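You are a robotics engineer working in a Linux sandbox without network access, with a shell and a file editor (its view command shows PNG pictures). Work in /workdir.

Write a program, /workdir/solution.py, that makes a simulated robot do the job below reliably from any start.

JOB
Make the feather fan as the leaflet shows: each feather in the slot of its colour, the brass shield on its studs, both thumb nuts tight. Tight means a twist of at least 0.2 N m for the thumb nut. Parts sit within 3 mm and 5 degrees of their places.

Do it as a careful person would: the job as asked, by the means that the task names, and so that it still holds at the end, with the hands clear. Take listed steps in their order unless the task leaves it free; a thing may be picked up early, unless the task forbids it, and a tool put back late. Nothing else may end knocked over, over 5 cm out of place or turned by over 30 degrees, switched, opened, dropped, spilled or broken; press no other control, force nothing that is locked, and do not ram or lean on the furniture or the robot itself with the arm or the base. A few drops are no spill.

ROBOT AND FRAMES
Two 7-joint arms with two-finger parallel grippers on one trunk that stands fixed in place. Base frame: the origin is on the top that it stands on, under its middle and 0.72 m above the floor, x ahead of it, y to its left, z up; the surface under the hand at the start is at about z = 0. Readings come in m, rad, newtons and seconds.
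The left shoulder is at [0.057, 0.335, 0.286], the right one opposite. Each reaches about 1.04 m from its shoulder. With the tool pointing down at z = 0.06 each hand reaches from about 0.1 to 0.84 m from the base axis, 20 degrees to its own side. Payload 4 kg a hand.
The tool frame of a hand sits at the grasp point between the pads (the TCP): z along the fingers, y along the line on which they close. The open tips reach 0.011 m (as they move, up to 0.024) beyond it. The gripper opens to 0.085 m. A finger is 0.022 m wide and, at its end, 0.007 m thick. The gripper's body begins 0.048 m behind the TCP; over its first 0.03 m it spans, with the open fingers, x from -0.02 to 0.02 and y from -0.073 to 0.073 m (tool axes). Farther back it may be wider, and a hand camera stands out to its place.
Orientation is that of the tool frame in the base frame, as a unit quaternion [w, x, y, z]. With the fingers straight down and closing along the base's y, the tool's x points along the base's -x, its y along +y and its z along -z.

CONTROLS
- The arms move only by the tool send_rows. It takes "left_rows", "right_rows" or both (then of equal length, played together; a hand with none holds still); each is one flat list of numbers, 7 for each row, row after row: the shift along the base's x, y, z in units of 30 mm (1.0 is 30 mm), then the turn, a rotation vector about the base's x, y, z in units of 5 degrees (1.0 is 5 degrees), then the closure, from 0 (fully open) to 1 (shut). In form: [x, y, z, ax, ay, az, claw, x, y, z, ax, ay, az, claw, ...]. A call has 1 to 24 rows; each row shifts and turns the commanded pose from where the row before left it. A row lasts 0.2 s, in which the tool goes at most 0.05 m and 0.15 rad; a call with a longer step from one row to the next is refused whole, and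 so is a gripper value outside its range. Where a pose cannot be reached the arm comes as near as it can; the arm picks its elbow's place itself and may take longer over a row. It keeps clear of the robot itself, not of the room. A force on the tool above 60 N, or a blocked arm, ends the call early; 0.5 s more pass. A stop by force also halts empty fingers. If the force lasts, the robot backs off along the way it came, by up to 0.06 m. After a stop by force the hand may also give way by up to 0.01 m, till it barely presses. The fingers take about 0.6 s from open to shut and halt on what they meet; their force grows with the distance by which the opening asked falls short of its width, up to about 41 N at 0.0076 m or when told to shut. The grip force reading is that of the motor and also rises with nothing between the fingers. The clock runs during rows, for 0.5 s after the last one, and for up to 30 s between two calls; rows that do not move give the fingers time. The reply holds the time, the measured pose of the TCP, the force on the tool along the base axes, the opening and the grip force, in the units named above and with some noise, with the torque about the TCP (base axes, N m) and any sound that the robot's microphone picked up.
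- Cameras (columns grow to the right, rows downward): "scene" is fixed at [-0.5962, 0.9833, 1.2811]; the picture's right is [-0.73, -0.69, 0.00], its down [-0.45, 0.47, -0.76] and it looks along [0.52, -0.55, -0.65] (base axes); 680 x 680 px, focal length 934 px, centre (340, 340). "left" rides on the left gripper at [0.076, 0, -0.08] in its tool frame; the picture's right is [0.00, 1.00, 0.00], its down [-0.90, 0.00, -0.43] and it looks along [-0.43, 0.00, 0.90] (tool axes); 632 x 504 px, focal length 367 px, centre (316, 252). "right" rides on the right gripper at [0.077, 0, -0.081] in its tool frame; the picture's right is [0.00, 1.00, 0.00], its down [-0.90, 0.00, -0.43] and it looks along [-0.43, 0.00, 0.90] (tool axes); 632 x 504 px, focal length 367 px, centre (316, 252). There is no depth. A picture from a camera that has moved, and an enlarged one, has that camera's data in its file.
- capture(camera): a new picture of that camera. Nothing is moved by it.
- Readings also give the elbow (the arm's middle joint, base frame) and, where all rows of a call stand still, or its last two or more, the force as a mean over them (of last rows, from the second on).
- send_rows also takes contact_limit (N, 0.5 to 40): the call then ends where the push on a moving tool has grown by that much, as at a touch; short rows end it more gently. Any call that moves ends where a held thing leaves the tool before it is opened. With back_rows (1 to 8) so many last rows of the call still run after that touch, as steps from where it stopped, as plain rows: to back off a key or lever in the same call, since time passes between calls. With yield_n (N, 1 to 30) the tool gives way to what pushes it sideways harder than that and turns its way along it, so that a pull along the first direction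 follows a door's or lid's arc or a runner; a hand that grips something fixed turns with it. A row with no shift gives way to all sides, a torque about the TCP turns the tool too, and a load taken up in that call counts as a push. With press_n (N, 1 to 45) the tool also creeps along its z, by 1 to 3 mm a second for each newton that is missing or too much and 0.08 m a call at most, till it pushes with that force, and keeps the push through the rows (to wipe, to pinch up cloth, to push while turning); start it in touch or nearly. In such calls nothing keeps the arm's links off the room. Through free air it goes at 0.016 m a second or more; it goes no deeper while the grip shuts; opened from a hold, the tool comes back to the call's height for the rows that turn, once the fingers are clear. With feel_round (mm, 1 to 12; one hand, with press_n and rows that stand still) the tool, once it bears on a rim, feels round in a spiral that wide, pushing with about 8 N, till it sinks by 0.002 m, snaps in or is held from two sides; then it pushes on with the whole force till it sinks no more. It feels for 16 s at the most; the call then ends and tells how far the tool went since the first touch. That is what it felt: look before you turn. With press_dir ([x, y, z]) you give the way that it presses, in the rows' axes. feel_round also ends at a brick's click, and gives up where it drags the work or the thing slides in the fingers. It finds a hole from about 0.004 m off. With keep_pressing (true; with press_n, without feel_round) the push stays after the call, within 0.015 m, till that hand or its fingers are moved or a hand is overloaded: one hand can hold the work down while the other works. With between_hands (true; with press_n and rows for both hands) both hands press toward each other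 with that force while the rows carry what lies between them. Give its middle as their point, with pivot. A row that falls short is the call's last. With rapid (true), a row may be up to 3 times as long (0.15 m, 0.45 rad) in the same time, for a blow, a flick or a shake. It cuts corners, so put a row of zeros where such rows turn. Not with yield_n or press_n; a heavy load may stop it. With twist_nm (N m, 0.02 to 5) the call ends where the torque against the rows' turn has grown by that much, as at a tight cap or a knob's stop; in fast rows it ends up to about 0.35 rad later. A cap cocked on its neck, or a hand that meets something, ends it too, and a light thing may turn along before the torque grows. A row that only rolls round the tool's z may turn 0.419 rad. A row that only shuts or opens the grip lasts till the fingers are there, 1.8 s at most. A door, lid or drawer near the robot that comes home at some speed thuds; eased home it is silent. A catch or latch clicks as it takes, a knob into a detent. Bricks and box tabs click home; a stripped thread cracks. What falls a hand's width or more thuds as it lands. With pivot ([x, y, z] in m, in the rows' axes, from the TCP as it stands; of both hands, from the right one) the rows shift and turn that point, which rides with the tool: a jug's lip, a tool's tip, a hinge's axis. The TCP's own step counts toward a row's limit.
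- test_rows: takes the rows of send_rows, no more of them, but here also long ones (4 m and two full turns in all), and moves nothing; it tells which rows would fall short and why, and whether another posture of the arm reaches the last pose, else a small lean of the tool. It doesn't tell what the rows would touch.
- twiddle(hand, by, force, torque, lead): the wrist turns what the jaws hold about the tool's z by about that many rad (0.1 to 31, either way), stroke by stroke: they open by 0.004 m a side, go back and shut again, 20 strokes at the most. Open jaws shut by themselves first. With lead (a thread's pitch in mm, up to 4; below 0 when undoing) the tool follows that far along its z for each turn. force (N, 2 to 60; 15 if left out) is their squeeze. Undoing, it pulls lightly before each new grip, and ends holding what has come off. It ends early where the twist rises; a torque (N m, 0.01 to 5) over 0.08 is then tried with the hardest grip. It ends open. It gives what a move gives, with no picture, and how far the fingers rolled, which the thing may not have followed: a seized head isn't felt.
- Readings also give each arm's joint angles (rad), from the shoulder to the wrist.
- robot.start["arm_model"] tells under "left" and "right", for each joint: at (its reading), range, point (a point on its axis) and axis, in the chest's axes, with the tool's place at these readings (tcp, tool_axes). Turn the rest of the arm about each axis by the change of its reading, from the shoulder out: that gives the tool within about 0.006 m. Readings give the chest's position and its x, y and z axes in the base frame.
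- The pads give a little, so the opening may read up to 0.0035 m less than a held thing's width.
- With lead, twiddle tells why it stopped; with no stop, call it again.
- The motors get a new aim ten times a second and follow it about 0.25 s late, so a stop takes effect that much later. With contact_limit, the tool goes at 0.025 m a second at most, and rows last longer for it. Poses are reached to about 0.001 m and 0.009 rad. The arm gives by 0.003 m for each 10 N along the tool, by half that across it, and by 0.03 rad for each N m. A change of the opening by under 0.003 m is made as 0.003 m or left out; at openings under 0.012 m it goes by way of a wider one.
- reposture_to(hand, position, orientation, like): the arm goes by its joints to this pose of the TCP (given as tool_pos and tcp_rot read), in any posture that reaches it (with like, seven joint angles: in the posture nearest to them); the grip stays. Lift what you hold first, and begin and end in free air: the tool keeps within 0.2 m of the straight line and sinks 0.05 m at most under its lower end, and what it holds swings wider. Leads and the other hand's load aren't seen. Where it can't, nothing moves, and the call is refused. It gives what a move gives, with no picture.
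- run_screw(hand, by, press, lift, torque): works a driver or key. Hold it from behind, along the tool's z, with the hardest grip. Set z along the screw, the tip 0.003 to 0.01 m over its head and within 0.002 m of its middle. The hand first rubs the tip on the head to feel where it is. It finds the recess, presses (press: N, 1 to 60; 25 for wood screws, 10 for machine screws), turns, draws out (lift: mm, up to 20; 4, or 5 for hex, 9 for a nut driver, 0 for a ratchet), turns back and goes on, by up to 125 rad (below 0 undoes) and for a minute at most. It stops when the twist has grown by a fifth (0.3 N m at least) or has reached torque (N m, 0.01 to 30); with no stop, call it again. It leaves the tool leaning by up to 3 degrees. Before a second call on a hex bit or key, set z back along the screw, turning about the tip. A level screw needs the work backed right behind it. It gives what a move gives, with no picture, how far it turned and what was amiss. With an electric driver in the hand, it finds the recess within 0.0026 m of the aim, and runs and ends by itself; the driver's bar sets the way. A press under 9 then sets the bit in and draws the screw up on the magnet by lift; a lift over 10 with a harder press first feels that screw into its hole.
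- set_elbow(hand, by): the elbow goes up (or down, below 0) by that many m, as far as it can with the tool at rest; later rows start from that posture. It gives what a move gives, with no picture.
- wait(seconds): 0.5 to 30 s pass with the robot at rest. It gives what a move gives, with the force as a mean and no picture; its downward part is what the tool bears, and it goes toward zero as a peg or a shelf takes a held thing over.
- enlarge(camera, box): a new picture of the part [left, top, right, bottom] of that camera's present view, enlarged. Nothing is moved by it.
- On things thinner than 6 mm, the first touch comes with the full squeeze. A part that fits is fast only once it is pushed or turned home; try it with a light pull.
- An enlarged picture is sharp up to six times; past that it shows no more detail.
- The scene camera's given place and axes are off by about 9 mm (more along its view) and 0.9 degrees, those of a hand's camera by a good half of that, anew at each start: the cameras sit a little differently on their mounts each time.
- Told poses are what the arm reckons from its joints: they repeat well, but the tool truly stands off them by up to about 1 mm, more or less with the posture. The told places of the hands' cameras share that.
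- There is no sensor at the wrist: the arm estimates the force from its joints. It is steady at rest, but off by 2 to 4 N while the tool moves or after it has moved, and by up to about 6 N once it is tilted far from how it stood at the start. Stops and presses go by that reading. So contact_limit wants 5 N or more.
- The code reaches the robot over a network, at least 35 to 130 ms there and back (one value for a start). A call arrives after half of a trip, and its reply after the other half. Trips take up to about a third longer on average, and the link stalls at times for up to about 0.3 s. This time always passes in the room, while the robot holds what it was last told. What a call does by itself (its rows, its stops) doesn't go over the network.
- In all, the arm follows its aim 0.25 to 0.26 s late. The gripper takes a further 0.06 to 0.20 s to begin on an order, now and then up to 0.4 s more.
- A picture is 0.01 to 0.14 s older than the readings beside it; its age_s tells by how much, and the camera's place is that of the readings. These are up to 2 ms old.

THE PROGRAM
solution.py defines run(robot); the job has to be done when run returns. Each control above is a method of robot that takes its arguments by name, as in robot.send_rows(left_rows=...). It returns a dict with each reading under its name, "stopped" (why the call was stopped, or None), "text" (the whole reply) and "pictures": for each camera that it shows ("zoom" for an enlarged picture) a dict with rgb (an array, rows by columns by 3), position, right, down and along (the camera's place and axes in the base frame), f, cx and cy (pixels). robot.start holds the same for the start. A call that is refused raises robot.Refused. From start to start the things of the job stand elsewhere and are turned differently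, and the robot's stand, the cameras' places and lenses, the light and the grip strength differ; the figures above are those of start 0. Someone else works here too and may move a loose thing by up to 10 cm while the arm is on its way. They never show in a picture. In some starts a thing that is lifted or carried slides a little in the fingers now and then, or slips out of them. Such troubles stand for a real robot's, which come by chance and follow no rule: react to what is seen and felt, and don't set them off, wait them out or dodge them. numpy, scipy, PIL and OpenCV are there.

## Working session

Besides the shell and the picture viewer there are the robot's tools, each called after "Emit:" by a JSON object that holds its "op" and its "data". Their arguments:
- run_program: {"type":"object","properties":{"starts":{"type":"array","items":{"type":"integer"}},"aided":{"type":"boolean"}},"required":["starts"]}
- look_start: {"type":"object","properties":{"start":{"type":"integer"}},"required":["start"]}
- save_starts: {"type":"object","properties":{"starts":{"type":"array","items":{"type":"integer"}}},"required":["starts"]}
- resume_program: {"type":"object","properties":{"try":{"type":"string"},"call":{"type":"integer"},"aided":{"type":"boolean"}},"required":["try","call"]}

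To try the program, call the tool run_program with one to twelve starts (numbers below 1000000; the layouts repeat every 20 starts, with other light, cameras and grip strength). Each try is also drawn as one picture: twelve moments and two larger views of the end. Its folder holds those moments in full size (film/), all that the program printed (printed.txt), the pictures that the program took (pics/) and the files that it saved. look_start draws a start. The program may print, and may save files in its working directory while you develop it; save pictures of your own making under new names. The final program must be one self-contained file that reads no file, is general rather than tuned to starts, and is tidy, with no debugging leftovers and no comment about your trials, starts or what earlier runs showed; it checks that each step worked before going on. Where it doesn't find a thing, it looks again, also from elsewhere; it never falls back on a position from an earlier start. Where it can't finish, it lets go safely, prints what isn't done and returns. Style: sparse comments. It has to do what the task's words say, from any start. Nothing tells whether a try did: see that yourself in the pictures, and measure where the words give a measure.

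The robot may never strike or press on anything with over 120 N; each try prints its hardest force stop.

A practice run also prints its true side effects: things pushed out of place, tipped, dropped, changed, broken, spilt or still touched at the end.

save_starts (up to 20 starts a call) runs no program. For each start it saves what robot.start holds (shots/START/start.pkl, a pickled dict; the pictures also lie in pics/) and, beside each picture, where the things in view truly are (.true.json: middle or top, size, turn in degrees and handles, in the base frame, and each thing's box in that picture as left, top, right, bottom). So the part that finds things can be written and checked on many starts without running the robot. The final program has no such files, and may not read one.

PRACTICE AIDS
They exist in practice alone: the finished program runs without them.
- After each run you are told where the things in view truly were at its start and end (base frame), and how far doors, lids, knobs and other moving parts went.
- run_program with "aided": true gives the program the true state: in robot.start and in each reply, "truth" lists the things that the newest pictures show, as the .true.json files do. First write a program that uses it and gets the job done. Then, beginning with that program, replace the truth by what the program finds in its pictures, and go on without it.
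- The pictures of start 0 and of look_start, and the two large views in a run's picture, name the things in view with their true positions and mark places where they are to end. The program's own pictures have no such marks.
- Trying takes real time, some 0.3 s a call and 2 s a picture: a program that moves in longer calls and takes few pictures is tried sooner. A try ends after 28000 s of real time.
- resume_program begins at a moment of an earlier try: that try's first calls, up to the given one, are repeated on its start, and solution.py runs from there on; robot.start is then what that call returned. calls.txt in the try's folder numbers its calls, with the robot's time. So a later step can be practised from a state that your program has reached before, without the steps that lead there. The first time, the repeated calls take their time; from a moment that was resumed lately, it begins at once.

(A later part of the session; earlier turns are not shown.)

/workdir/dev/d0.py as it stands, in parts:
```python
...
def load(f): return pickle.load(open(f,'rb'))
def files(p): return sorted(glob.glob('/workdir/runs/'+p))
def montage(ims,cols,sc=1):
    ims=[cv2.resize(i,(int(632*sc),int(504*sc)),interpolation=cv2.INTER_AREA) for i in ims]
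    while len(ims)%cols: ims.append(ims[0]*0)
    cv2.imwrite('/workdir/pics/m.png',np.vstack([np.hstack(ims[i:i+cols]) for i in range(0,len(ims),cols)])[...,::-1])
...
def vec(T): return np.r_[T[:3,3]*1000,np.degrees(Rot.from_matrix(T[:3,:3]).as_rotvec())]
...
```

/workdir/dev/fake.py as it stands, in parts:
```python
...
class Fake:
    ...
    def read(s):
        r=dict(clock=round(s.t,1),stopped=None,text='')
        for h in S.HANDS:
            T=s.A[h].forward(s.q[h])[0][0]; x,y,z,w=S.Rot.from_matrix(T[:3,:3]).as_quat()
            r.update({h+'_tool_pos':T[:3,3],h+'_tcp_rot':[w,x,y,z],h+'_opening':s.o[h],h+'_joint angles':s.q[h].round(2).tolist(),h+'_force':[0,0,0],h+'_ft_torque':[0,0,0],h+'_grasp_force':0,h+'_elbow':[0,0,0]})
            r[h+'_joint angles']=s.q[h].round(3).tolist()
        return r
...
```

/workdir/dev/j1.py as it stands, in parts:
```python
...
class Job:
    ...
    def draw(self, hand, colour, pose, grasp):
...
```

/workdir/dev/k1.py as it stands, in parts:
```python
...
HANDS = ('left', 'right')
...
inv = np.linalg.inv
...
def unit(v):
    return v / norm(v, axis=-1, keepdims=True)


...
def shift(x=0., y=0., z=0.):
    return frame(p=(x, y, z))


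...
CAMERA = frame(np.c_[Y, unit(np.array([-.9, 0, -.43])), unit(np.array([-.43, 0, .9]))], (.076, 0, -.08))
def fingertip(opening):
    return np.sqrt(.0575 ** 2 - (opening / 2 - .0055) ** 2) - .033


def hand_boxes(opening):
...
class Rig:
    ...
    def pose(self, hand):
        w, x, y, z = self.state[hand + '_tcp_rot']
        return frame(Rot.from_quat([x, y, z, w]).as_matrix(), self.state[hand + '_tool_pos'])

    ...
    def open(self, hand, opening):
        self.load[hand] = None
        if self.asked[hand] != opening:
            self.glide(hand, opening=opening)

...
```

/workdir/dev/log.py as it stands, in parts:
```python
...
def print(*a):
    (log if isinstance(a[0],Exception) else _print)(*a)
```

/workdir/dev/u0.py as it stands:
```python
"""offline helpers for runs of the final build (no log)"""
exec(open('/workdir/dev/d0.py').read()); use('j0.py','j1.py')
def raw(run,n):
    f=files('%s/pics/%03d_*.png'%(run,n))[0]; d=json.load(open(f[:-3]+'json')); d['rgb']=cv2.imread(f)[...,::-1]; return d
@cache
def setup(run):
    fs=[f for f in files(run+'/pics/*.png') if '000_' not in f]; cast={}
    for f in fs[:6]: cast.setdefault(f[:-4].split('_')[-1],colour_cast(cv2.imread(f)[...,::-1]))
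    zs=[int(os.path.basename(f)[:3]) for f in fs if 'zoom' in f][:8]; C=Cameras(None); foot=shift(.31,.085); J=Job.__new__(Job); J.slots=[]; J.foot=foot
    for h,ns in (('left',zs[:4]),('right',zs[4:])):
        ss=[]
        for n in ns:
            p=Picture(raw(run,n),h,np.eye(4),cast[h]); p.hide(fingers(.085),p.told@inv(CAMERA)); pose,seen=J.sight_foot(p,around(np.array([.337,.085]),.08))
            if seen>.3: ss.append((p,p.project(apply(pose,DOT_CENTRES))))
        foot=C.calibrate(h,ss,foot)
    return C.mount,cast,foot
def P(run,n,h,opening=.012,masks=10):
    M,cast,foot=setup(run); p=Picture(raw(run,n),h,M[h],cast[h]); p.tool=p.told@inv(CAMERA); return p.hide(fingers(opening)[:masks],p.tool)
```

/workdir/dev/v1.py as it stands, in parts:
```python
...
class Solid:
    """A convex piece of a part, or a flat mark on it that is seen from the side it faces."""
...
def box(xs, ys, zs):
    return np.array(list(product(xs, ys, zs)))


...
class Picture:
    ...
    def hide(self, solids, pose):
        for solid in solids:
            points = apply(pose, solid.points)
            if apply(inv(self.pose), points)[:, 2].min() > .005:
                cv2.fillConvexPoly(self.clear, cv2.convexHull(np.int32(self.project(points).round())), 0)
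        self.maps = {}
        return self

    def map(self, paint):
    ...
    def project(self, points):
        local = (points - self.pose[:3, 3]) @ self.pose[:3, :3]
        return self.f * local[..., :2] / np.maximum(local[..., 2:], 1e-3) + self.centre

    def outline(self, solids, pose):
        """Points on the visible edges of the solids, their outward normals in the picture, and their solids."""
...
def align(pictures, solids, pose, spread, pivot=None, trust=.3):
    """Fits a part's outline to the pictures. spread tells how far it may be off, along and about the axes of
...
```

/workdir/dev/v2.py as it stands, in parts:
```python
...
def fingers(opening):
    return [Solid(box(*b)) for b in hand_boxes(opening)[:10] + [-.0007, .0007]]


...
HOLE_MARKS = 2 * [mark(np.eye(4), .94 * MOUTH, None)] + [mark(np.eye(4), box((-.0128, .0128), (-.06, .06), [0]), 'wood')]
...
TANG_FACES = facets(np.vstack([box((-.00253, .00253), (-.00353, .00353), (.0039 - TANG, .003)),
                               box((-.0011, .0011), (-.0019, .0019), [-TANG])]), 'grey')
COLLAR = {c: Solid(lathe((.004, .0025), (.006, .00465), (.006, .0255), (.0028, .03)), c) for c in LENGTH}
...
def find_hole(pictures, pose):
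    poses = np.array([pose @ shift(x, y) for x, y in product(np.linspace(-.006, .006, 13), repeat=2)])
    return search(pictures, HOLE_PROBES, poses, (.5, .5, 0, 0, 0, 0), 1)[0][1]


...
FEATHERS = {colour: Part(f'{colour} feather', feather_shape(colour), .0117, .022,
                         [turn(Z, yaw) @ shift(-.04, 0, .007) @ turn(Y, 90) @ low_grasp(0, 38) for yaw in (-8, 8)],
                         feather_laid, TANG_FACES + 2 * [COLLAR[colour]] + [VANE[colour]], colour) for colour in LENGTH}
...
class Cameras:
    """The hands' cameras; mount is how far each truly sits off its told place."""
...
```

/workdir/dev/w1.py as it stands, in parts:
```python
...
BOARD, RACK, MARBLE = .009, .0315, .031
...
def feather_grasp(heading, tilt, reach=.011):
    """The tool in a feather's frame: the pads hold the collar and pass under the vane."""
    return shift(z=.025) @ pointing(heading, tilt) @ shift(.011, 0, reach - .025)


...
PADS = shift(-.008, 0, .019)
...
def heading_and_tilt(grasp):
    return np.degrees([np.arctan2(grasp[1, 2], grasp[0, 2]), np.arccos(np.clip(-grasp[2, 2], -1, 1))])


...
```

```bash
cd /workdir/dev; cat > c99.py <<'EOF'
"""rack deliveries: hole estimate against the true hole, and the tool's final offset"""
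exec(open('u0.py').read())
out,cal=load('/tmp/rack.pkl'); part=int(sys.argv[1]); res=[]
for g in out[part::2]:
    M,cast,foot=cal[g['run']]; n=g['ns'][0]; best=None
    for h in HANDS:
        p=Picture(raw(g['run'],n),h,M[h],cast[h]); tool=p.told@inv(CAMERA)
        pt=Picture(raw(g['run'],n-1),h,M[h],cast[h])
        hd,tl=heading_and_tilt(tool); hole=shift(*g['hole'],RACK)
        load_=inv(feather_grasp(round(hd/15)*15,tl))
        fit,seen=max((align([pt],TANG_FACES+2*[Solid(COLLAR['red'].points,None)],tool@load_,(1.5,1.5,1.5,2,3,2),tool@PADS) for _ in range(1)),key=lambda f:f[1])
        side=abs((inv(tool@load_)@fit)[:3,3]@inv(load_)[:3,1])
        score=seen-30*side
        if best is None or score>best[0]: best=score,h,p,fit,seen,tool
    _,h,p,fit,seen,tool=best
    p.hide(fingers(.012),tool); p.hide(FEATHERS['red'].look,fit)
    seat,s2=align([p],HOLE_MARKS,find_hole([p],hole),(.6,.6,.5,0,0,0))
    ray=unit(hole[:3,3]-p.pose[:3,3]); ahead=unit(ray*[1,1,0]); elev=np.degrees(np.arcsin(-ray[2]))
    d=(seat-hole)[:3,3]*1000
    last=(g['tools'][-1]-g['tools'][0])[:3,3]*1000
    res.append(dict(g,hand=h,fit=fit,seat=seat,elev=elev,ahead=ahead,d=d))
    print(g['run'][-3:],n,h[0],g['hole'],'h%d t%d'%heading_and_tilt(tool).round().astype(int).__iter__().__reduce__()[1][0].tolist().__class__(heading_and_tilt(tool)).__class__(map(int,heading_and_tilt(tool))).__iter__().__class__ if 0 else 'h%4d t%d'%tuple(heading_and_tilt(tool)),'el %.0f'%elev,'x%d'%len(g['ns']),'est-true along %.1f side %.1f z %.1f'%(d@ahead,d@np.cross(Z,ahead),d[2]),'seen %.2f %.2f'%(seen,s2),'last-first along %.1f'%(last@ahead),flush=True)
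pickle.dump(res,open('/tmp/rack%d.pkl'%part,'wb'))
EOF
sed -i "s/'h%d t%d'%heading_and_tilt(tool).round.* if 0 else //" c99.py
(python c99.py 0 > /tmp/c99_0.txt 2>&1 &); python c99.py 1 > /tmp/c99_1.txt 2>&1; sleep 5; cat /tmp/c99_0.txt /tmp/c99_1.txt | sort -k5,9 | awk '{print}' | cut -c1-140 | head -160
```

```text
234 195 l [0.3   0.265] h-101 t41 el 26 x2 est-true along 3.3 side 0.2 z -0.1 seen 0.31 0.33 last-first along 0.6
227 188 l [0.3   0.265] h-101 t41 el 27 x1 est-true along -0.8 side -1.1 z -0.1 seen 0.34 0.45 last-first along 0.0
202 351 l [0.3   0.265] h-101 t41 el 28 x1 est-true along -2.4 side 0.0 z 0.1 seen 0.33 0.37 last-first along 0.0
224 229 l [0.3   0.265] h-101 t42 el 26 x2 est-true along 2.8 side 0.4 z 0.0 seen 0.34 0.34 last-first along 1.1
234 362 l [0.3   0.265] h-101 t42 el 26 x2 est-true along 2.8 side 0.2 z 0.0 seen 0.37 0.34 last-first along -0.3
200 259 l [0.3   0.265] h-101 t42 el 27 x1 est-true along 1.2 side 0.9 z 0.0 seen 0.33 0.41 last-first along 0.0
200 305 l [0.3   0.265] h-101 t42 el 27 x1 est-true along 2.0 side 0.7 z 0.0 seen 0.35 0.38 last-first along 0.0
202 188 l [0.3   0.265] h-101 t43 el 27 x1 est-true along -2.5 side 0.0 z -0.0 seen 0.31 0.36 last-first along 0.0
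215 188 r [0.3   0.265] h-101 t46 el 27 x1 est-true along 4.6 side -2.6 z -0.2 seen 0.25 0.14 last-first along 0.0
232 246 l [0.3   0.265] h-102 t41 el 26 x1 est-true along 0.7 side 1.4 z 0.1 seen 0.39 0.36 last-first along 0.0
219 201 l [0.3   0.265] h-102 t41 el 27 x1 est-true along 0.6 side 1.3 z 0.2 seen 0.30 0.38 last-first along 0.0
222 200 l [0.3   0.265] h-102 t42 el 22 x2 est-true along 2.1 side 0.3 z 0.1 seen 0.37 0.34 last-first along -0.2
217 354 l [0.3   0.265] h-102 t42 el 25 x2 est-true along 1.0 side 0.1 z 0.0 seen 0.37 0.36 last-first along -0.6
224 1136 r [0.3   0.265] h-102 t42 el 27 x2 est-true along 5.6 side 1.6 z -0.1 seen 0.36 0.26 last-first along -1.3
227 341 l [0.3   0.265] h-102 t42 el 27 x2 est-true along -0.7 side -1.1 z -0.1 seen 0.35 0.47 last-first along 0.6
233 252 r [0.3   0.265] h-102 t43 el 28 x4 est-true along 4.4 side -4.5 z 0.1 seen 0.32 0.25 last-first along 1.0
222 471 l [0.3   0.265] h-103 t41 el 22 x1 est-true along -6.4 side -6.6 z -0.0 seen 0.34 0.30 last-first along 0.0
203 191 l [0.3   0.265] h-103 t41 el 25 x1 est-true along -0.8 side -0.9 z -0.0 seen 0.36 0.45 last-first along 0.0
203 345 l [0.3   0.265] h-103 t41 el 26 x1 est-true along -0.7 side -0.9 z 0.0 seen 0.36 0.45 last-first along 0.0
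221 344 l [0.3   0.265] h-103 t41 el 26 x1 est-true along -0.8 side 0.3 z 0.0 seen 0.38 0.35 last-first along 0.0
206 318 l [0.3   0.265] h-103 t41 el 28 x1 est-true along -0.4 side 0.5 z -0.0 seen 0.35 0.42 last-first along 0.0
217 188 l [0.3   0.265] h-103 t42 el 24 x2 est-true along 1.3 side 0.2 z 0.0 seen 0.38 0.35 last-first along -0.4
215 379 l [0.3   0.265] h-103 t42 el 25 x1 est-true along -0.5 side 0.7 z -0.1 seen 0.30 0.35 last-first along 0.0
216 241 l [0.3   0.265] h-103 t42 el 25 x1 est-true along -0.5 side 0.4 z -0.0 seen 0.34 0.32 last-first along 0.0
219 354 l [0.3   0.265] h-103 t42 el 26 x1 est-true along 0.7 side 1.4 z 0.2 seen 0.32 0.37 last-first along 0.0
231 208 r [0.3   0.265] h-103 t42 el 26 x7 est-true along 9.8 side -0.5 z 0.0 seen 0.40 0.18 last-first along 5.7
207 239 l [0.3   0.265] h-103 t42 el 27 x1 est-true along 0.0 side -1.1 z 0.1 seen 0.34 0.44 last-first along 0.0
205 236 r [0.3   0.265] h-103 t42 el 28 x1 est-true along -0.3 side 2.1 z -0.0 seen 0.35 0.27 last-first along 0.0
231 513 r [0.3   0.265] h-103 t43 el 25 x4 est-true along 10.1 side -0.6 z -0.1 seen 0.39 0.20 last-first along 3.6
231 255 r [0.3   0.265] h-103 t49 el 21 x4 est-true along 10.4 side -1.3 z -0.0 seen 0.39 0.19 last-first along 11.1
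211 195 l [0.3   0.265] h-104 t40 el 28 x1 est-true along 1.6 side 0.1 z -0.1 seen 0.35 0.36 last-first along 0.0
220 269 l [0.3   0.265] h-104 t41 el 27 x1 est-true along 0.8 side -3.8 z 0.1 seen 0.34 0.41 last-first along 0.0
214 238 l [0.3   0.265] h-104 t42 el 25 x1 est-true along 0.5 side -0.5 z 0.4 seen 0.32 0.40 last-first along 0.0
221 189 l [0.3   0.265] h-104 t42 el 25 x1 est-true along -0.2 side 0.4 z -0.0 seen 0.36 0.34 last-first along 0.0
223 188 l [0.3   0.265] h-104 t42 el 25 x1 est-true along -0.4 side -0.0 z -0.1 seen 0.34 0.43 last-first along 0.0
229 207 r [0.3   0.265] h-104 t42 el 26 x2 est-true along 2.2 side -1.2 z -0.0 seen 0.42 0.22 last-first along 1.0
231 467 r [0.3   0.265] h-104 t42 el 26 x7 est-true along 9.5 side -0.4 z -0.1 seen 0.36 0.19 last-first along 5.7
206 269 r [0.3   0.265] h-104 t42 el 30 x1 est-true along 7.1 side -0.7 z 0.1 seen 0.32 0.32 last-first along 0.0
229 374 r [0.3   0.265] h-104 t43 el 25 x2 est-true along 1.9 side -1.0 z -0.1 seen 0.42 0.22 last-first along 1.4
212 351 l [0.3   0.265] h-104 t43 el 26 x2 est-true along 0.2 side -0.4 z 0.1 seen 0.31 0.45 last-first along 0.4
207 329 l [0.3   0.265] h-104 t45 el 24 x1 est-true along -0.0 side -1.3 z 0.1 seen 0.34 0.43 last-first along 0.0
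226 236 l [0.3   0.265] h-105 t40 el 26 x3 est-true along -1.4 side 2.3 z 0.0 seen 0.31 0.31 last-first along -1.1
223 424 l [0.3   0.265] h-105 t41 el 26 x1 est-true along -0.2 side 0.1 z -0.0 seen 0.34 0.43 last-first along 0.0
201 195 l [0.3   0.265] h-105 t42 el 25 x1 est-true along 1.4 side 0.0 z 0.3 seen 0.30 0.38 last-first along 0.0
226 404 l [0.3   0.265] h-105 t42 el 25 x1 est-true along -0.6 side 2.6 z 0.0 seen 0.33 0.30 last-first along 0.0
210 234 r [0.3   0.265] h-105 t42 el 26 x1 est-true along 5.8 side -2.4 z -0.5 seen 0.31 0.38 last-first along 0.0
225 368 l [0.3   0.265] h-105 t42 el 26 x1 est-true along -0.1 side 0.4 z 0.1 seen 0.35 0.31 last-first along 0.0
211 358 l [0.3   0.265] h-105 t42 el 27 x1 est-true along 1.7 side 0.3 z 0.1 seen 0.39 0.37 last-first along 0.0
225 190 l [0.3   0.265] h-105 t42 el 27 x1 est-true along -0.1 side 0.7 z -0.0 seen 0.32 0.33 last-first along 0.0
212 190 r [0.3   0.265] h-105 t42 el 28 x1 est-true along 11.2 side -2.9 z 0.0 seen 0.39 0.41 last-first along 0.0
226 189 l [0.3   0.265] h-106 t41 el 26 x7 est-true along -0.9 side 2.1 z -0.0 seen 0.29 0.31 last-first along -2.2
235 190 l [0.3   0.265] h-106 t41 el 28 x1 est-true along -2.2 side 1.0 z -0.0 seen 0.34 0.37 last-first along 0.0
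213 262 l [0.3   0.265] h-106 t42 el 25 x1 est-true along 0.7 side 0.7 z 0.0 seen 0.34 0.37 last-first along 0.0
213 412 l [0.3   0.265] h-106 t42 el 26 x1 est-true along 0.9 side 0.8 z -0.0 seen 0.34 0.40 last-first along 0.0
230 284 l [0.3   0.265] h-106 t42 el 26 x3 est-true along 5.9 side -1.6 z 0.1 seen 0.27 0.36 last-first along 3.8
230 424 l [0.3   0.265] h-106 t43 el 25 x4 est-true along 6.3 side -1.8 z 0.1 seen 0.28 0.35 last-first along 1.0
235 342 l [0.3   0.265] h-106 t43 el 27 x1 est-true along -2.0 side 0.8 z -0.0 seen 0.35 0.37 last-first along 0.0
204 447 l [0.3   0.265] h-107 t40 el 29 x2 est-true along -0.3 side -0.3 z -0.3 seen 0.34 0.43 last-first along 2.6
228 260 l [0.3   0.265] h-107 t42 el 26 x1 est-true along 0.8 side 0.1 z 0.2 seen 0.36 0.39 last-first along 0.0
201 594 l [0.3   0.265] h-135 t39 el 27 x1 est-true along 1.7 side 0.0 z 0.1 seen 0.29 0.43 last-first along 0.0
208 369 l [0.3   0.265] h-160 t30 el 35 x2 est-true along 0.5 side 2.3 z 0.0 seen 0.34 0.37 last-first along -1.0
208 269 l [0.3   0.265] h-161 t29 el 36 x1 est-true along -0.1 side 2.5 z 0.0 seen 0.34 0.37 last-first along 0.0
208 235 l [0.3   0.265] h-162 t30 el 35 x1 est-true along -0.1 side 2.6 z 0.0 seen 0.39 0.37 last-first along 0.0
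208 202 r [0.3   0.265] h-162 t30 el 36 x1 est-true along 4.0 side 3.3 z 0.0 seen 0.43 0.26 last-first along 0.0
208 473 l [0.3   0.265] h-162 t30 el 36 x1 est-true along 0.3 side 2.7 z 0.0 seen 0.32 0.37 last-first along 0.0
208 505 r [0.3   0.265] h-162 t30 el 36 x1 est-true along 3.7 side 3.3 z 0.1 seen 0.37 0.27 last-first along 0.0
208 537 l [0.3   0.265] h-162 t30 el 36 x1 est-true along 0.6 side 2.7 z 0.0 seen 0.36 0.38 last-first along 0.0
208 569 r [0.3   0.265] h-162 t30 el 36 x1 est-true along 4.0 side 3.5 z 0.1 seen 0.37 0.27 last-first along 0.0
208 601 r [0.3   0.265] h-162 t30 el 36 x1 est-true along 4.2 side 3.3 z 0.0 seen 0.37 0.26 last-first along 0.0
208 408 r [0.3   0.265] h-163 t29 el 36 x1 est-true along 4.1 side 3.3 z 0.1 seen 0.44 0.27 last-first along 0.0
208 337 l [0.3   0.265] h-163 t29 el 37 x1 est-true along 0.3 side 2.7 z 0.0 seen 0.33 0.38 last-first along 0.0
208 633 r [0.3   0.265] h-163 t30 el 36 x1 est-true along 4.1 side 3.6 z 0.1 seen 0.45 0.26 last-first along 0.0
208 440 r [0.3   0.265] h-164 t31 el 35 x1 est-true along 3.8 side 3.3 z 0.1 seen 0.45 0.27 last-first along 0.0
208 302 l [0.3   0.265] h-164 t34 el 32 x1 est-true along 0.1 side 2.5 z -0.0 seen 0.40 0.35 last-first along 0.0
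207 285 r [0.3   0.327] h  75 t43 el 26 x1 est-true along -4.4 side -1.1 z 0.0 seen 0.43 0.36 last-first along 0.0
222 405 l [0.3   0.327] h 179 t44 el 21 x2 est-true along 5.6 side -9.9 z -0.1 seen 0.37 0.39 last-first along -1.1
207 200 l [0.3   0.389] h-163 t46 el 23 x1 est-true along 0.2 side -0.2 z 0.1 seen 0.40 0.50 last-first along 0.0
223 364 l [0.3   0.389] h-177 t44 el 23 x1 est-true along 0.4 side 0.1 z 0.0 seen 0.33 0.42 last-first along 0.0
231 590 r [0.3   0.389] h-178 t44 el 24 x7 est-true along -8.9 side -5.4 z -0.1 seen 0.40 0.18 last-first along 6.3
231 636 l [0.3   0.389] h-178 t45 el 25 x7 est-true along 7.4 side -0.6 z -0.1 seen 0.37 0.41 last-first along 8.3
231 895 l [0.3   0.389] h-179 t38 el 29 x4 est-true along 5.8 side -0.5 z -0.1 seen 0.35 0.44 last-first along 2.4
200 190 l [0.38  0.295] h-101 t42 el 27 x1 est-true along 1.7 side 0.5 z -0.0 seen 0.34 0.40 last-first along 0.0
206 197 l [0.38  0.295] h-103 t40 el 28 x1 est-true along -0.1 side 0.6 z -0.0 seen 0.31 0.43 last-first along 0.0
220 199 l [0.38  0.295] h-104 t43 el 25 x1 est-true along 0.9 side -3.3 z 0.1 seen 0.35 0.37 last-first along 0.0
216 288 l [0.38  0.357] h -72 t40 el 26 x1 est-true along -1.4 side 0.5 z 0.1 seen 0.34 0.36 last-first along 0.0
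224 282 r [0.38  0.357] h -72 t42 el 27 x2 est-true along 5.2 side 0.8 z -0.0 seen 0.38 0.27 last-first along -0.9
233 317 l [0.38  0.357] h -73 t41 el 29 x4 est-true along -1.6 side 1.3 z 0.0 seen 0.30 0.36 last-first along -1.2
205 280 l [0.38  0.357] h -73 t42 el 27 x1 est-true along -1.0 side 0.7 z 0.2 seen 0.36 0.44 last-first along 0.0
210 281 l [0.38  0.357] h -73 t42 el 26 x1 est-true along -1.0 side -0.3 z 0.1 seen 0.32 0.43 last-first along 0.0
231 764 l [0.38  0.357] h -73 t44 el 24 x7 est-true along 9.1 side 0.2 z 0.2 seen 0.36 0.24 last-first along 7.7
214 285 l [0.38  0.357] h -74 t42 el 25 x1 est-true along 0.9 side -0.3 z 0.2 seen 0.37 0.40 last-first along 0.0
218 346 l [0.38  0.357] h -74 t43 el 23 x1 est-true along -1.4 side 0.5 z 0.2 seen 0.38 0.40 last-first along 0.0
220 317 l [0.38  0.357] h -74 t43 el 25 x1 est-true along 1.2 side -3.4 z 0.0 seen 0.34 0.40 last-first along 0.0
228 304 l [0.38  0.357] h -74 t43 el 25 x1 est-true along 0.8 side 0.3 z 0.2 seen 0.37 0.40 last-first along 0.0
232 295 l [0.38  0.357] h -74 t43 el 26 x1 est-true along 0.5 side 1.6 z 0.1 seen 0.39 0.32 last-first along 0.0
231 809 r [0.38  0.357] h -74 t45 el 22 x7 est-true along 2.8 side 5.1 z -0.3 seen 0.37 0.22 last-first along 8.8
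209 348 l [0.38  0.357] h -75 t42 el 28 x1 est-true along 1.4 side -1.0 z 0.1 seen 0.33 0.40 last-first along 0.0
231 986 l [0.38  0.357] h 135 t43 el 25 x1 est-true along -0.8 side 0.4 z 0.2 seen 0.35 0.30 last-first along 0.0
231 933 l [0.38  0.357] h 162 t31 el 35 x2 est-true along 4.0 side -0.2 z 0.2 seen 0.33 0.60 last-first along 1.4
227 233 l [0.38  0.357] h-160 t29 el 37 x1 est-true along -0.7 side -0.4 z -0.0 seen 0.33 0.55 last-first along 0.0
222 251 l [0.38  0.357] h-161 t29 el 32 x1 est-true along 0.7 side 0.5 z 0.1 seen 0.37 0.59 last-first along 0.0
203 236 l [0.38  0.357] h-161 t29 el 36 x1 est-true along -0.1 side -0.6 z 0.0 seen 0.39 0.60 last-first along 0.0
234 246 l [0.38  0.357] h-161 t30 el 36 x2 est-true along 2.2 side 0.5 z 0.3 seen 0.35 0.51 last-first along -0.8
202 236 l [0.38  0.357] h-162 t28 el 38 x1 est-true along -0.9 side 0.2 z 0.0 seen 0.33 0.44 last-first along 0.0
219 246 l [0.38  0.357] h-162 t30 el 36 x1 est-true along 1.0 side 1.2 z 0.1 seen 0.34 0.53 last-first along 0.0
215 237 l [0.38  0.357] h-162 t31 el 34 x1 est-true along 0.1 side 0.2 z 0.0 seen 0.31 0.40 last-first along 0.0
211 242 r [0.38  0.357] h-163 t29 el 35 x1 est-true along -6.9 side 2.0 z 0.1 seen 0.46 0.37 last-first along 0.0
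221 235 l [0.38  0.357] h-163 t29 el 36 x1 est-true along 0.2 side 0.5 z -0.2 seen 0.41 0.39 last-first along 0.0
212 235 l [0.38  0.357] h-163 t29 el 37 x2 est-true along 0.2 side -0.1 z 0.1 seen 0.34 0.59 last-first along 0.7
225 234 l [0.38  0.357] h-163 t29 el 37 x2 est-true along 0.2 side 1.5 z -0.0 seen 0.37 0.42 last-first along 0.5
217 240 l [0.38  0.357] h-163 t30 el 34 x1 est-true along 0.9 side 0.3 z 0.2 seen 0.38 0.42 last-first along 0.0
235 235 l [0.38  0.357] h-163 t30 el 36 x1 est-true along -1.6 side 1.1 z 0.1 seen 0.37 0.36 last-first along 0.0
201 240 l [0.38  0.357] h-163 t31 el 35 x1 est-true along 1.4 side -0.1 z 0.2 seen 0.35 0.58 last-first along 0.0
223 233 l [0.38  0.357] h-164 t29 el 35 x1 est-true along 0.0 side 0.1 z 0.0 seen 0.32 0.52 last-first along 0.0
226 298 l [0.38  0.357] h-164 t29 el 35 x1 est-true along -0.5 side 1.6 z 0.1 seen 0.34 0.30 last-first along 0.0
213 306 l [0.38  0.357] h-164 t30 el 35 x1 est-true along 0.4 side 0.7 z -0.1 seen 0.40 0.41 last-first along 0.0
207 372 l [0.38  0.357] h-164 t30 el 36 x1 est-true along 0.7 side -0.5 z 0.2 seen 0.40 0.58 last-first along 0.0
204 274 l [0.38  0.357] h-165 t28 el 38 x2 est-true along -0.7 side -0.3 z -0.1 seen 0.38 0.61 last-first along 0.9
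229 258 l [0.38  0.357] h-165 t30 el 36 x2 est-true along 1.3 side 0.8 z 0.1 seen 0.35 0.47 last-first along -0.4
213 132 l [0.38  0.419] h 179 t29 el 36 x3 est-true along 0.5 side 0.9 z 0.1 seen 0.42 0.43 last-first along 1.7
209 302 l [0.38  0.419] h-106 t41 el 29 x1 est-true along 1.8 side -1.0 z 0.1 seen 0.34 0.46 last-first along 0.0
218 300 l [0.38  0.419] h-106 t42 el 24 x1 est-true along -0.5 side 0.3 z 0.1 seen 0.39 0.43 last-first along 0.0
204 221 l [0.38  0.419] h-107 t41 el 28 x2 est-true along -0.1 side 0.0 z -0.2 seen 0.35 0.42 last-first along -0.3
230 161 l [0.38  0.419] h-179 t38 el 29 x2 est-true along 4.5 side -0.8 z 0.1 seen 0.33 0.40 last-first along 1.5
204 331 l [ 0.3   -0.235] h -49 t34 el 33 x1 est-true along 0.3 side -0.9 z -0.0 seen 0.40 0.40 last-first along 0.0
201 465 r [ 0.3   -0.235] h 161 t30 el 34 x1 est-true along 0.8 side 0.8 z 0.0 seen 0.34 0.39 last-first along 0.0
201 445 r [ 0.3   -0.297] h 179 t45 el 22 x1 est-true along 1.6 side 1.2 z -0.0 seen 0.27 0.38 last-first along 0.0
224 1107 r [ 0.3   -0.297] h-177 t45 el 24 x1 est-true along 0.4 side 0.4 z 0.1 seen 0.33 0.43 last-first along 0.0
224 946 r [ 0.3   -0.297] h-179 t37 el 30 x7 est-true along 0.2 side 0.6 z 0.1 seen 0.34 0.46 last-first along 0.7
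224 992 r [ 0.3   -0.297] h-179 t38 el 30 x7 est-true along -0.1 side 0.7 z 0.2 seen 0.35 0.47 last-first along 0.0
230 487 l [ 0.38  -0.265] h -18 t30 el 35 x2 est-true along 2.0 side -1.1 z 0.4 seen 0.49 0.51 last-first along 3.1
201 304 l [ 0.38  -0.265] h 158 t20 el 45 x7 est-true along 7.3 side -1.6 z 0.6 seen 0.28 0.35 last-first along 0.8
201 356 r [ 0.38  -0.265] h 160 t24 el 41 x7 est-true along 0.6 side 0.9 z 0.1 seen 0.31 0.38 last-first along -0.1
215 305 r [ 0.38  -0.265] h 162 t28 el 38 x1 est-true along 0.1 side -1.2 z 0.1 seen 0.33 0.50 last-first along 0.0
226 360 r [ 0.38  -0.265] h 162 t28 el 36 x1 est-true along -0.9 side -0.3 z 0.0 seen 0.34 0.42 last-first along 0.0
223 300 r [ 0.38  -0.265] h 162 t29 el 36 x1 est-true along 1.5 side 0.5 z -0.1 seen 0.32 0.43 last-first along 0.0
223 383 r [ 0.38  -0.265] h 162 t30 el 36 x1 est-true along 1.1 side 0.2 z 0.1 seen 0.31 0.43 last-first along 0.0
213 369 r [ 0.38  -0.265] h 162 t31 el 34 x1 est-true along 2.1 side 1.5 z -0.1 seen 0.29 0.36 last-first along 0.0
222 430 r [ 0.38  -0.265] h 163 t29 el 41 x1 est-true along -0.0 side -7.7 z 0.0 seen 0.34 0.18 last-first along 0.0
229 331 r [ 0.38  -0.265] h 163 t29 el 37 x1 est-true along 0.6 side 1.5 z 0.1 seen 0.29 0.34 last-first along 0.0
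212 307 r [ 0.38  -0.265] h 163 t30 el 37 x1 est-true along 1.8 side 0.2 z 0.1 seen 0.32 0.43 last-first along 0.0
235 298 r [ 0.38  -0.265] h 163 t30 el 38 x1 est-true along 0.2 side 1.8 z 0.1 seen 0.36 0.40 last-first along 0.0
203 303 r [ 0.38  -0.265] h 164 t29 el 39 x1 est-true along 0.8 side -0.1 z 0.1 seen 0.36 0.47 last-first along 0.0
222 319 r [ 0.38  -0.265] h 164 t29 el 38 x1 est-true along -0.8 side -0.4 z 0.0 seen 0.33 0.49 last-first along 0.0
225 306 l [ 0.38  -0.265] h 164 t29 el 37 x1 est-true along -0.4 side 0.6 z -0.0 seen 0.41 0.26 last-first along 0.0
202 308 l [ 0.38  -0.265] h 164 t30 el 37 x1 est-true along 2.1 side 8.7 z -0.0 seen 0.33 0.34 last-first along 0.0
207 421 r [ 0.38  -0.265] h 164 t30 el 37 x1 est-true along 0.8 side -0.1 z 0.2 seen 0.34 0.46 last-first along 0.0
204 381 r [ 0.38  -0.265] h 165 t28 el 36 x2 est-true along -2.9 side 0.4 z 0.1 seen 0.44 0.47 last-first along -1.9
217 309 r [ 0.38  -0.265] h 165 t29 el 38 x1 est-true along 0.2 side -0.3 z 0.1 seen 0.38 0.41 last-first along 0.0
221 302 r [ 0.38  -0.265] h 165 t30 el 36 x1 est-true along 0.7 side 1.0 z 0.0 seen 0.31 0.48 last-first along 0.0
234 317 r [ 0.38  -0.265] h 166 t29 el 38 x1 est-true along 0.7 side 0.6 z 0.2 seen 0.34 0.48 last-first along 0.0
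219 309 r [ 0.38  -0.265] h 166 t30 el 37 x1 est-true along 0.2 side 1.1 z 0.1 seen 0.31 0.47 last-first along 0.0
227 297 r [ 0.38  -0.265] h 167 t29 el 38 x1 est-true along 0.7 side 0.7 z 0.0 seen 0.34 0.44 last-first along 0.0
211 308 r [ 0.38  -0.265] h 169 t29 el 36 x2 est-true along -1.6 side 2.4 z 0.1 seen 0.33 0.37 last-first along -1.0
231 720 r [ 0.38  -0.265] h 178 t38 el 29 x1 est-true along 0.0 side 0.3 z -0.0 seen 0.31 0.45 last-first along 0.0
```

```bash
cd /workdir/dev; cat > c100.py <<'EOF'
exec(open('u0.py').read())
out,cal=load('/tmp/rack.pkl'); ims=[]
for run,n,h,o in (('040_start231',207,'left',.0117),('040_start231',4,'left',.085),('040_start230',283,'left',.0117),('040_start230',None,'left',.085),('040_start227',187,'left',.0117),('040_start227',None,'left',.085)):
    if n is None or o>.08: n=int(os.path.basename([f for f in files(run+'/pics/*_left.png') if '000_' not in f][0])[:3])
    M,cast,foot=cal[run]; p=Picture(raw(run,n),h,M[h],cast[h]); tool=p.told@inv(CAMERA)
    S=[Solid(box(*b)) for b in hand_boxes(o)[:6]]
    ims.append(draw(p,S,tool,gain=1.6)); print(run,vec(M[h]))
montage([ims[i] for i in (0,2,4,1,3,5)],3,1)
EOF
python c100.py
```

```text
040_start231 [-3.213  0.859  3.832  0.928  0.105 -0.351]
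040_start231 [-3.213  0.859  3.832  0.928  0.105 -0.351]
040_start230 [-4.829 -0.256 -3.395  0.545  0.691 -0.22 ]
040_start230 [-4.829 -0.256 -3.395  0.545  0.691 -0.22 ]
040_start227 [ 1.643  0.453 -4.048 -0.591 -0.018  0.145]
040_start227 [ 1.643  0.453 -4.048 -0.591 -0.018  0.145]
```

View /workdir/pics/m.png

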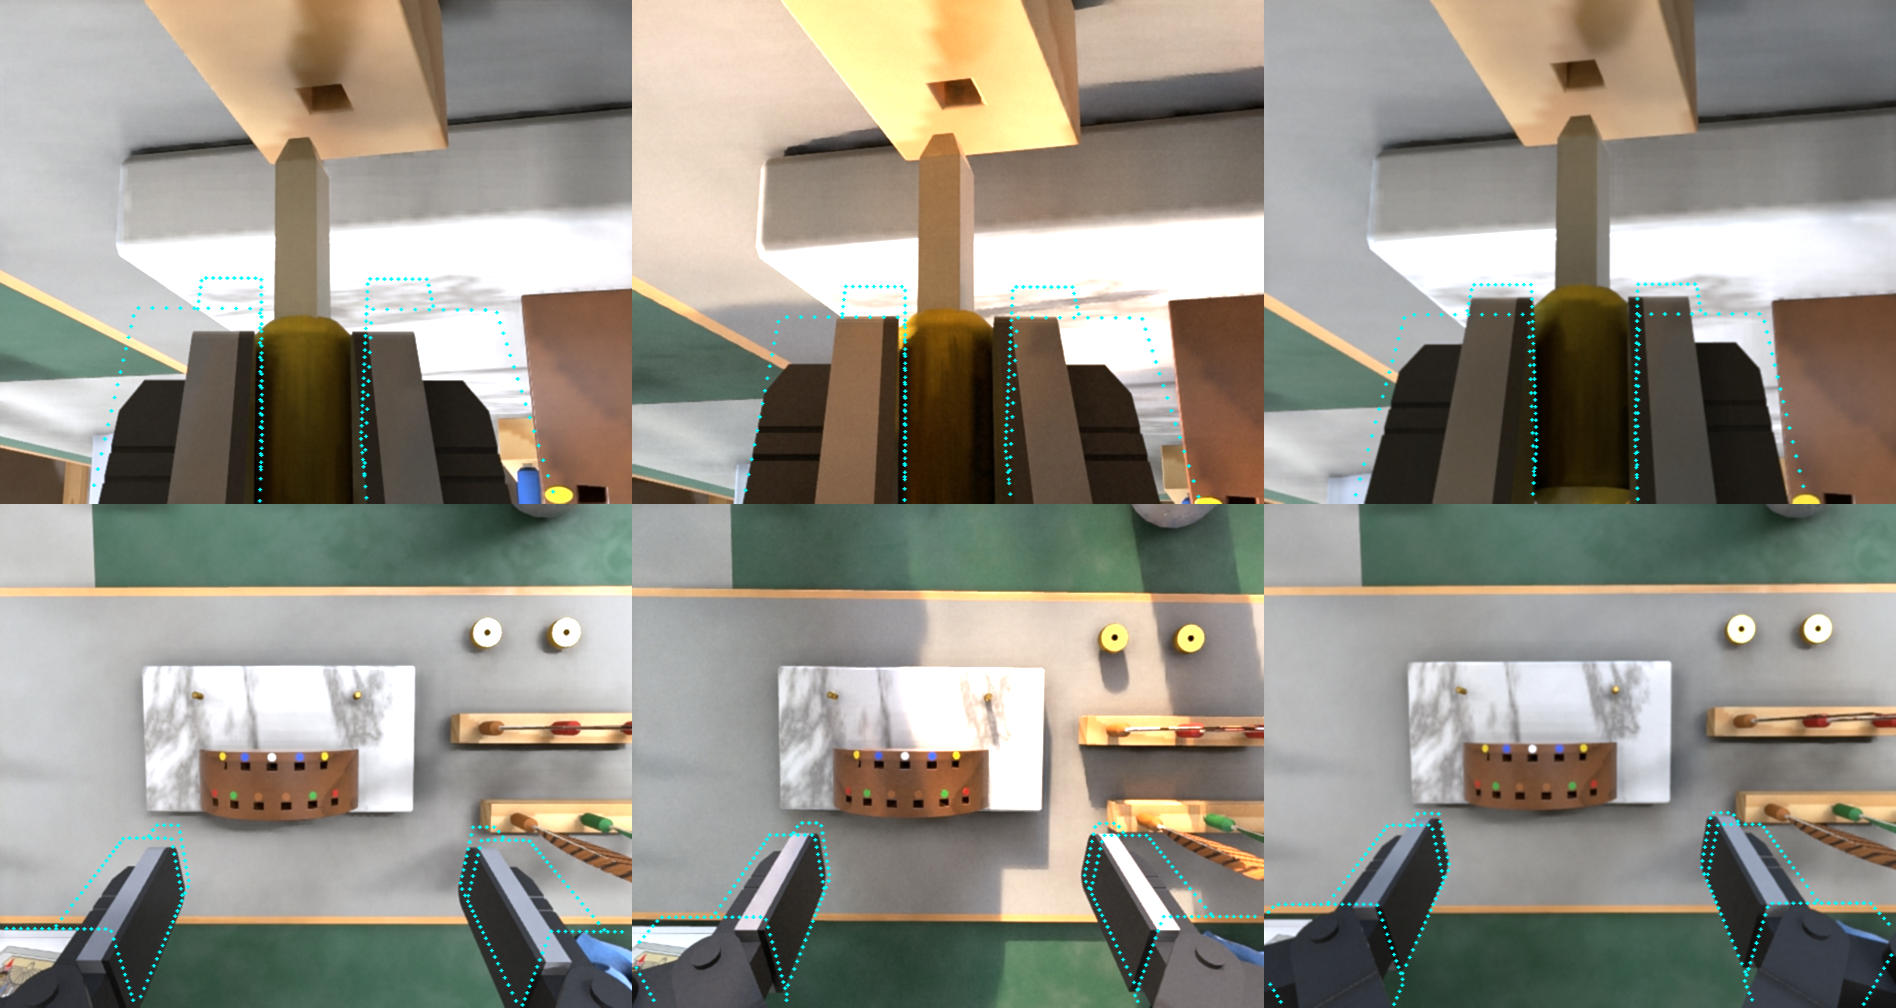

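```bash
cd /workdir/dev
cat > c101.py <<'EOF'
exec(open('u0.py').read())
ims=[]
for run in ('040_start227','040_start231','040_start230','032_start215'):
    f=[f for f in files(run+'/pics/*_left.png') if '000_' not in f][0]; im=cv2.imread(f)[...,::-1]
    for box_ in ((40,290,240,470),(420,290,620,470)):
        a,b,c,d=box_; ims.append(np.uint8(np.clip(cv2.resize(im[b:d,a:c],(632,504),interpolation=cv2.INTER_CUBIC)*1.7,0,255)))
montage(ims,4,.8)
EOF
python c101.py
```

```text
(no output)
```

View /workdir/pics/m.png

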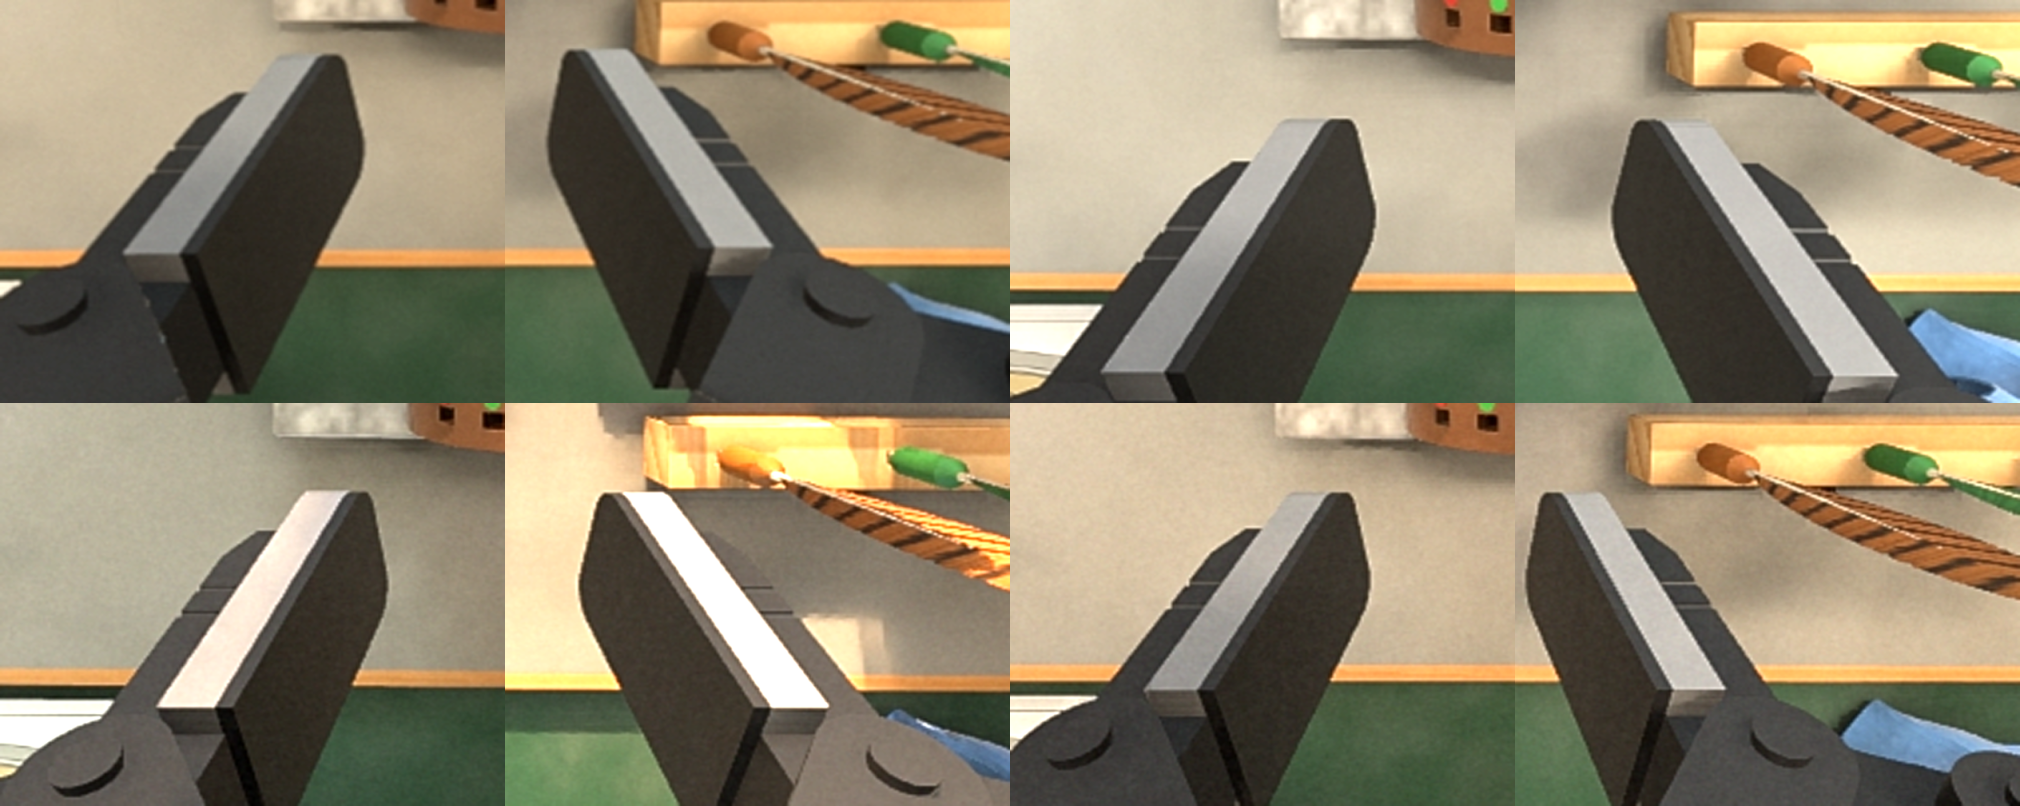

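```bash
cd /workdir/dev; cat > c102.py <<'EOF'
"""fits the pads in the overview pictures"""
exec(open('u0.py').read())
out,cal=load('/tmp/rack.pkl')
def pads(opening,dz=0,r=.003,t1=.0013,t2=.0075,dy=0,L=.0375):
    h,tip=opening/2+dy,fingertip(opening)+dz; look=[]
    rim=[(-.011,tip-L),(.011,tip-L)]+[(s*(.011-r+r*np.cos(a)),tip-r+r*np.sin(a)) for s in (-1,1) for a in np.linspace(0,np.pi/2,4)]
    for s in (-1,1):
        look+=[Solid([(x,s*y,z) for x,z in rim for y in (h,h+t1)],'dark'),Solid(box([.011],(s*(h+t1),s*(h+t2)),(tip-L,tip-r/2)),None,X)]
    return look
def overview(run,h):
    M,cast,foot=cal[run]; ps=[]
    for f in [f for f in files(run+'/pics/*_%s.png'%h) if '000_' not in f][:3]:
        p=Picture(raw(run,int(os.path.basename(f)[:3])),h,M[h],cast[h]); p.tool=p.told@inv(CAMERA); ps.append(p)
    return ps
if __name__=='__main__':
    ims=[]
    for run in ('040_start227','040_start231','040_start230','032_start215'):
        for p in overview(run,'left')[:2]:
            S=pads(.085); T,seen=align([p],S,p.tool,(3,3,3,.7,.7,.7)); print(run,vec(inv(p.tool)@T),seen)
        im=draw(p,S,T,gain=1.7)
        for a,b,c,d in ((40,290,240,470),(420,290,620,470)):
            big=np.uint8(np.clip(cv2.resize(p.rgb[b:d,a:c],(600,540),interpolation=cv2.INTER_CUBIC)*255*1.7,0,255))
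            for u in p.project(p.outline(S,T)[0]): cv2.circle(big,tuple((((u-[a,b])+.5)*3*16).astype(int)),24,(0,255,255),-1,cv2.LINE_AA,4)
            ims.append(big)
    montage(ims,4,.8)
EOF
python c102.py
```

```text
040_start227 [-0.023 -0.427  1.459  0.041 -0.16  -0.34 ] 0.48141706
040_start227 [-0.056 -0.374  1.48   0.083 -0.227 -0.192] 0.5069983
040_start231 [-3.886 -1.247 -1.381 -0.268  0.783 -0.467] 0.47118035
040_start231 [-3.845 -1.248 -1.394 -0.272  0.822 -0.486] 0.52369785
040_start230 [-1.601 -1.336  0.24  -0.189  0.295 -0.073] 0.4644099
040_start230 [-1.55  -1.357  0.174 -0.144  0.252 -0.091] 0.5279407
032_start215 [-0.502  0.616  1.297  0.1   -0.054  0.499] 0.48938933
032_start215 [-0.527  0.644  1.301  0.154 -0.1    0.562] 0.56399226
```

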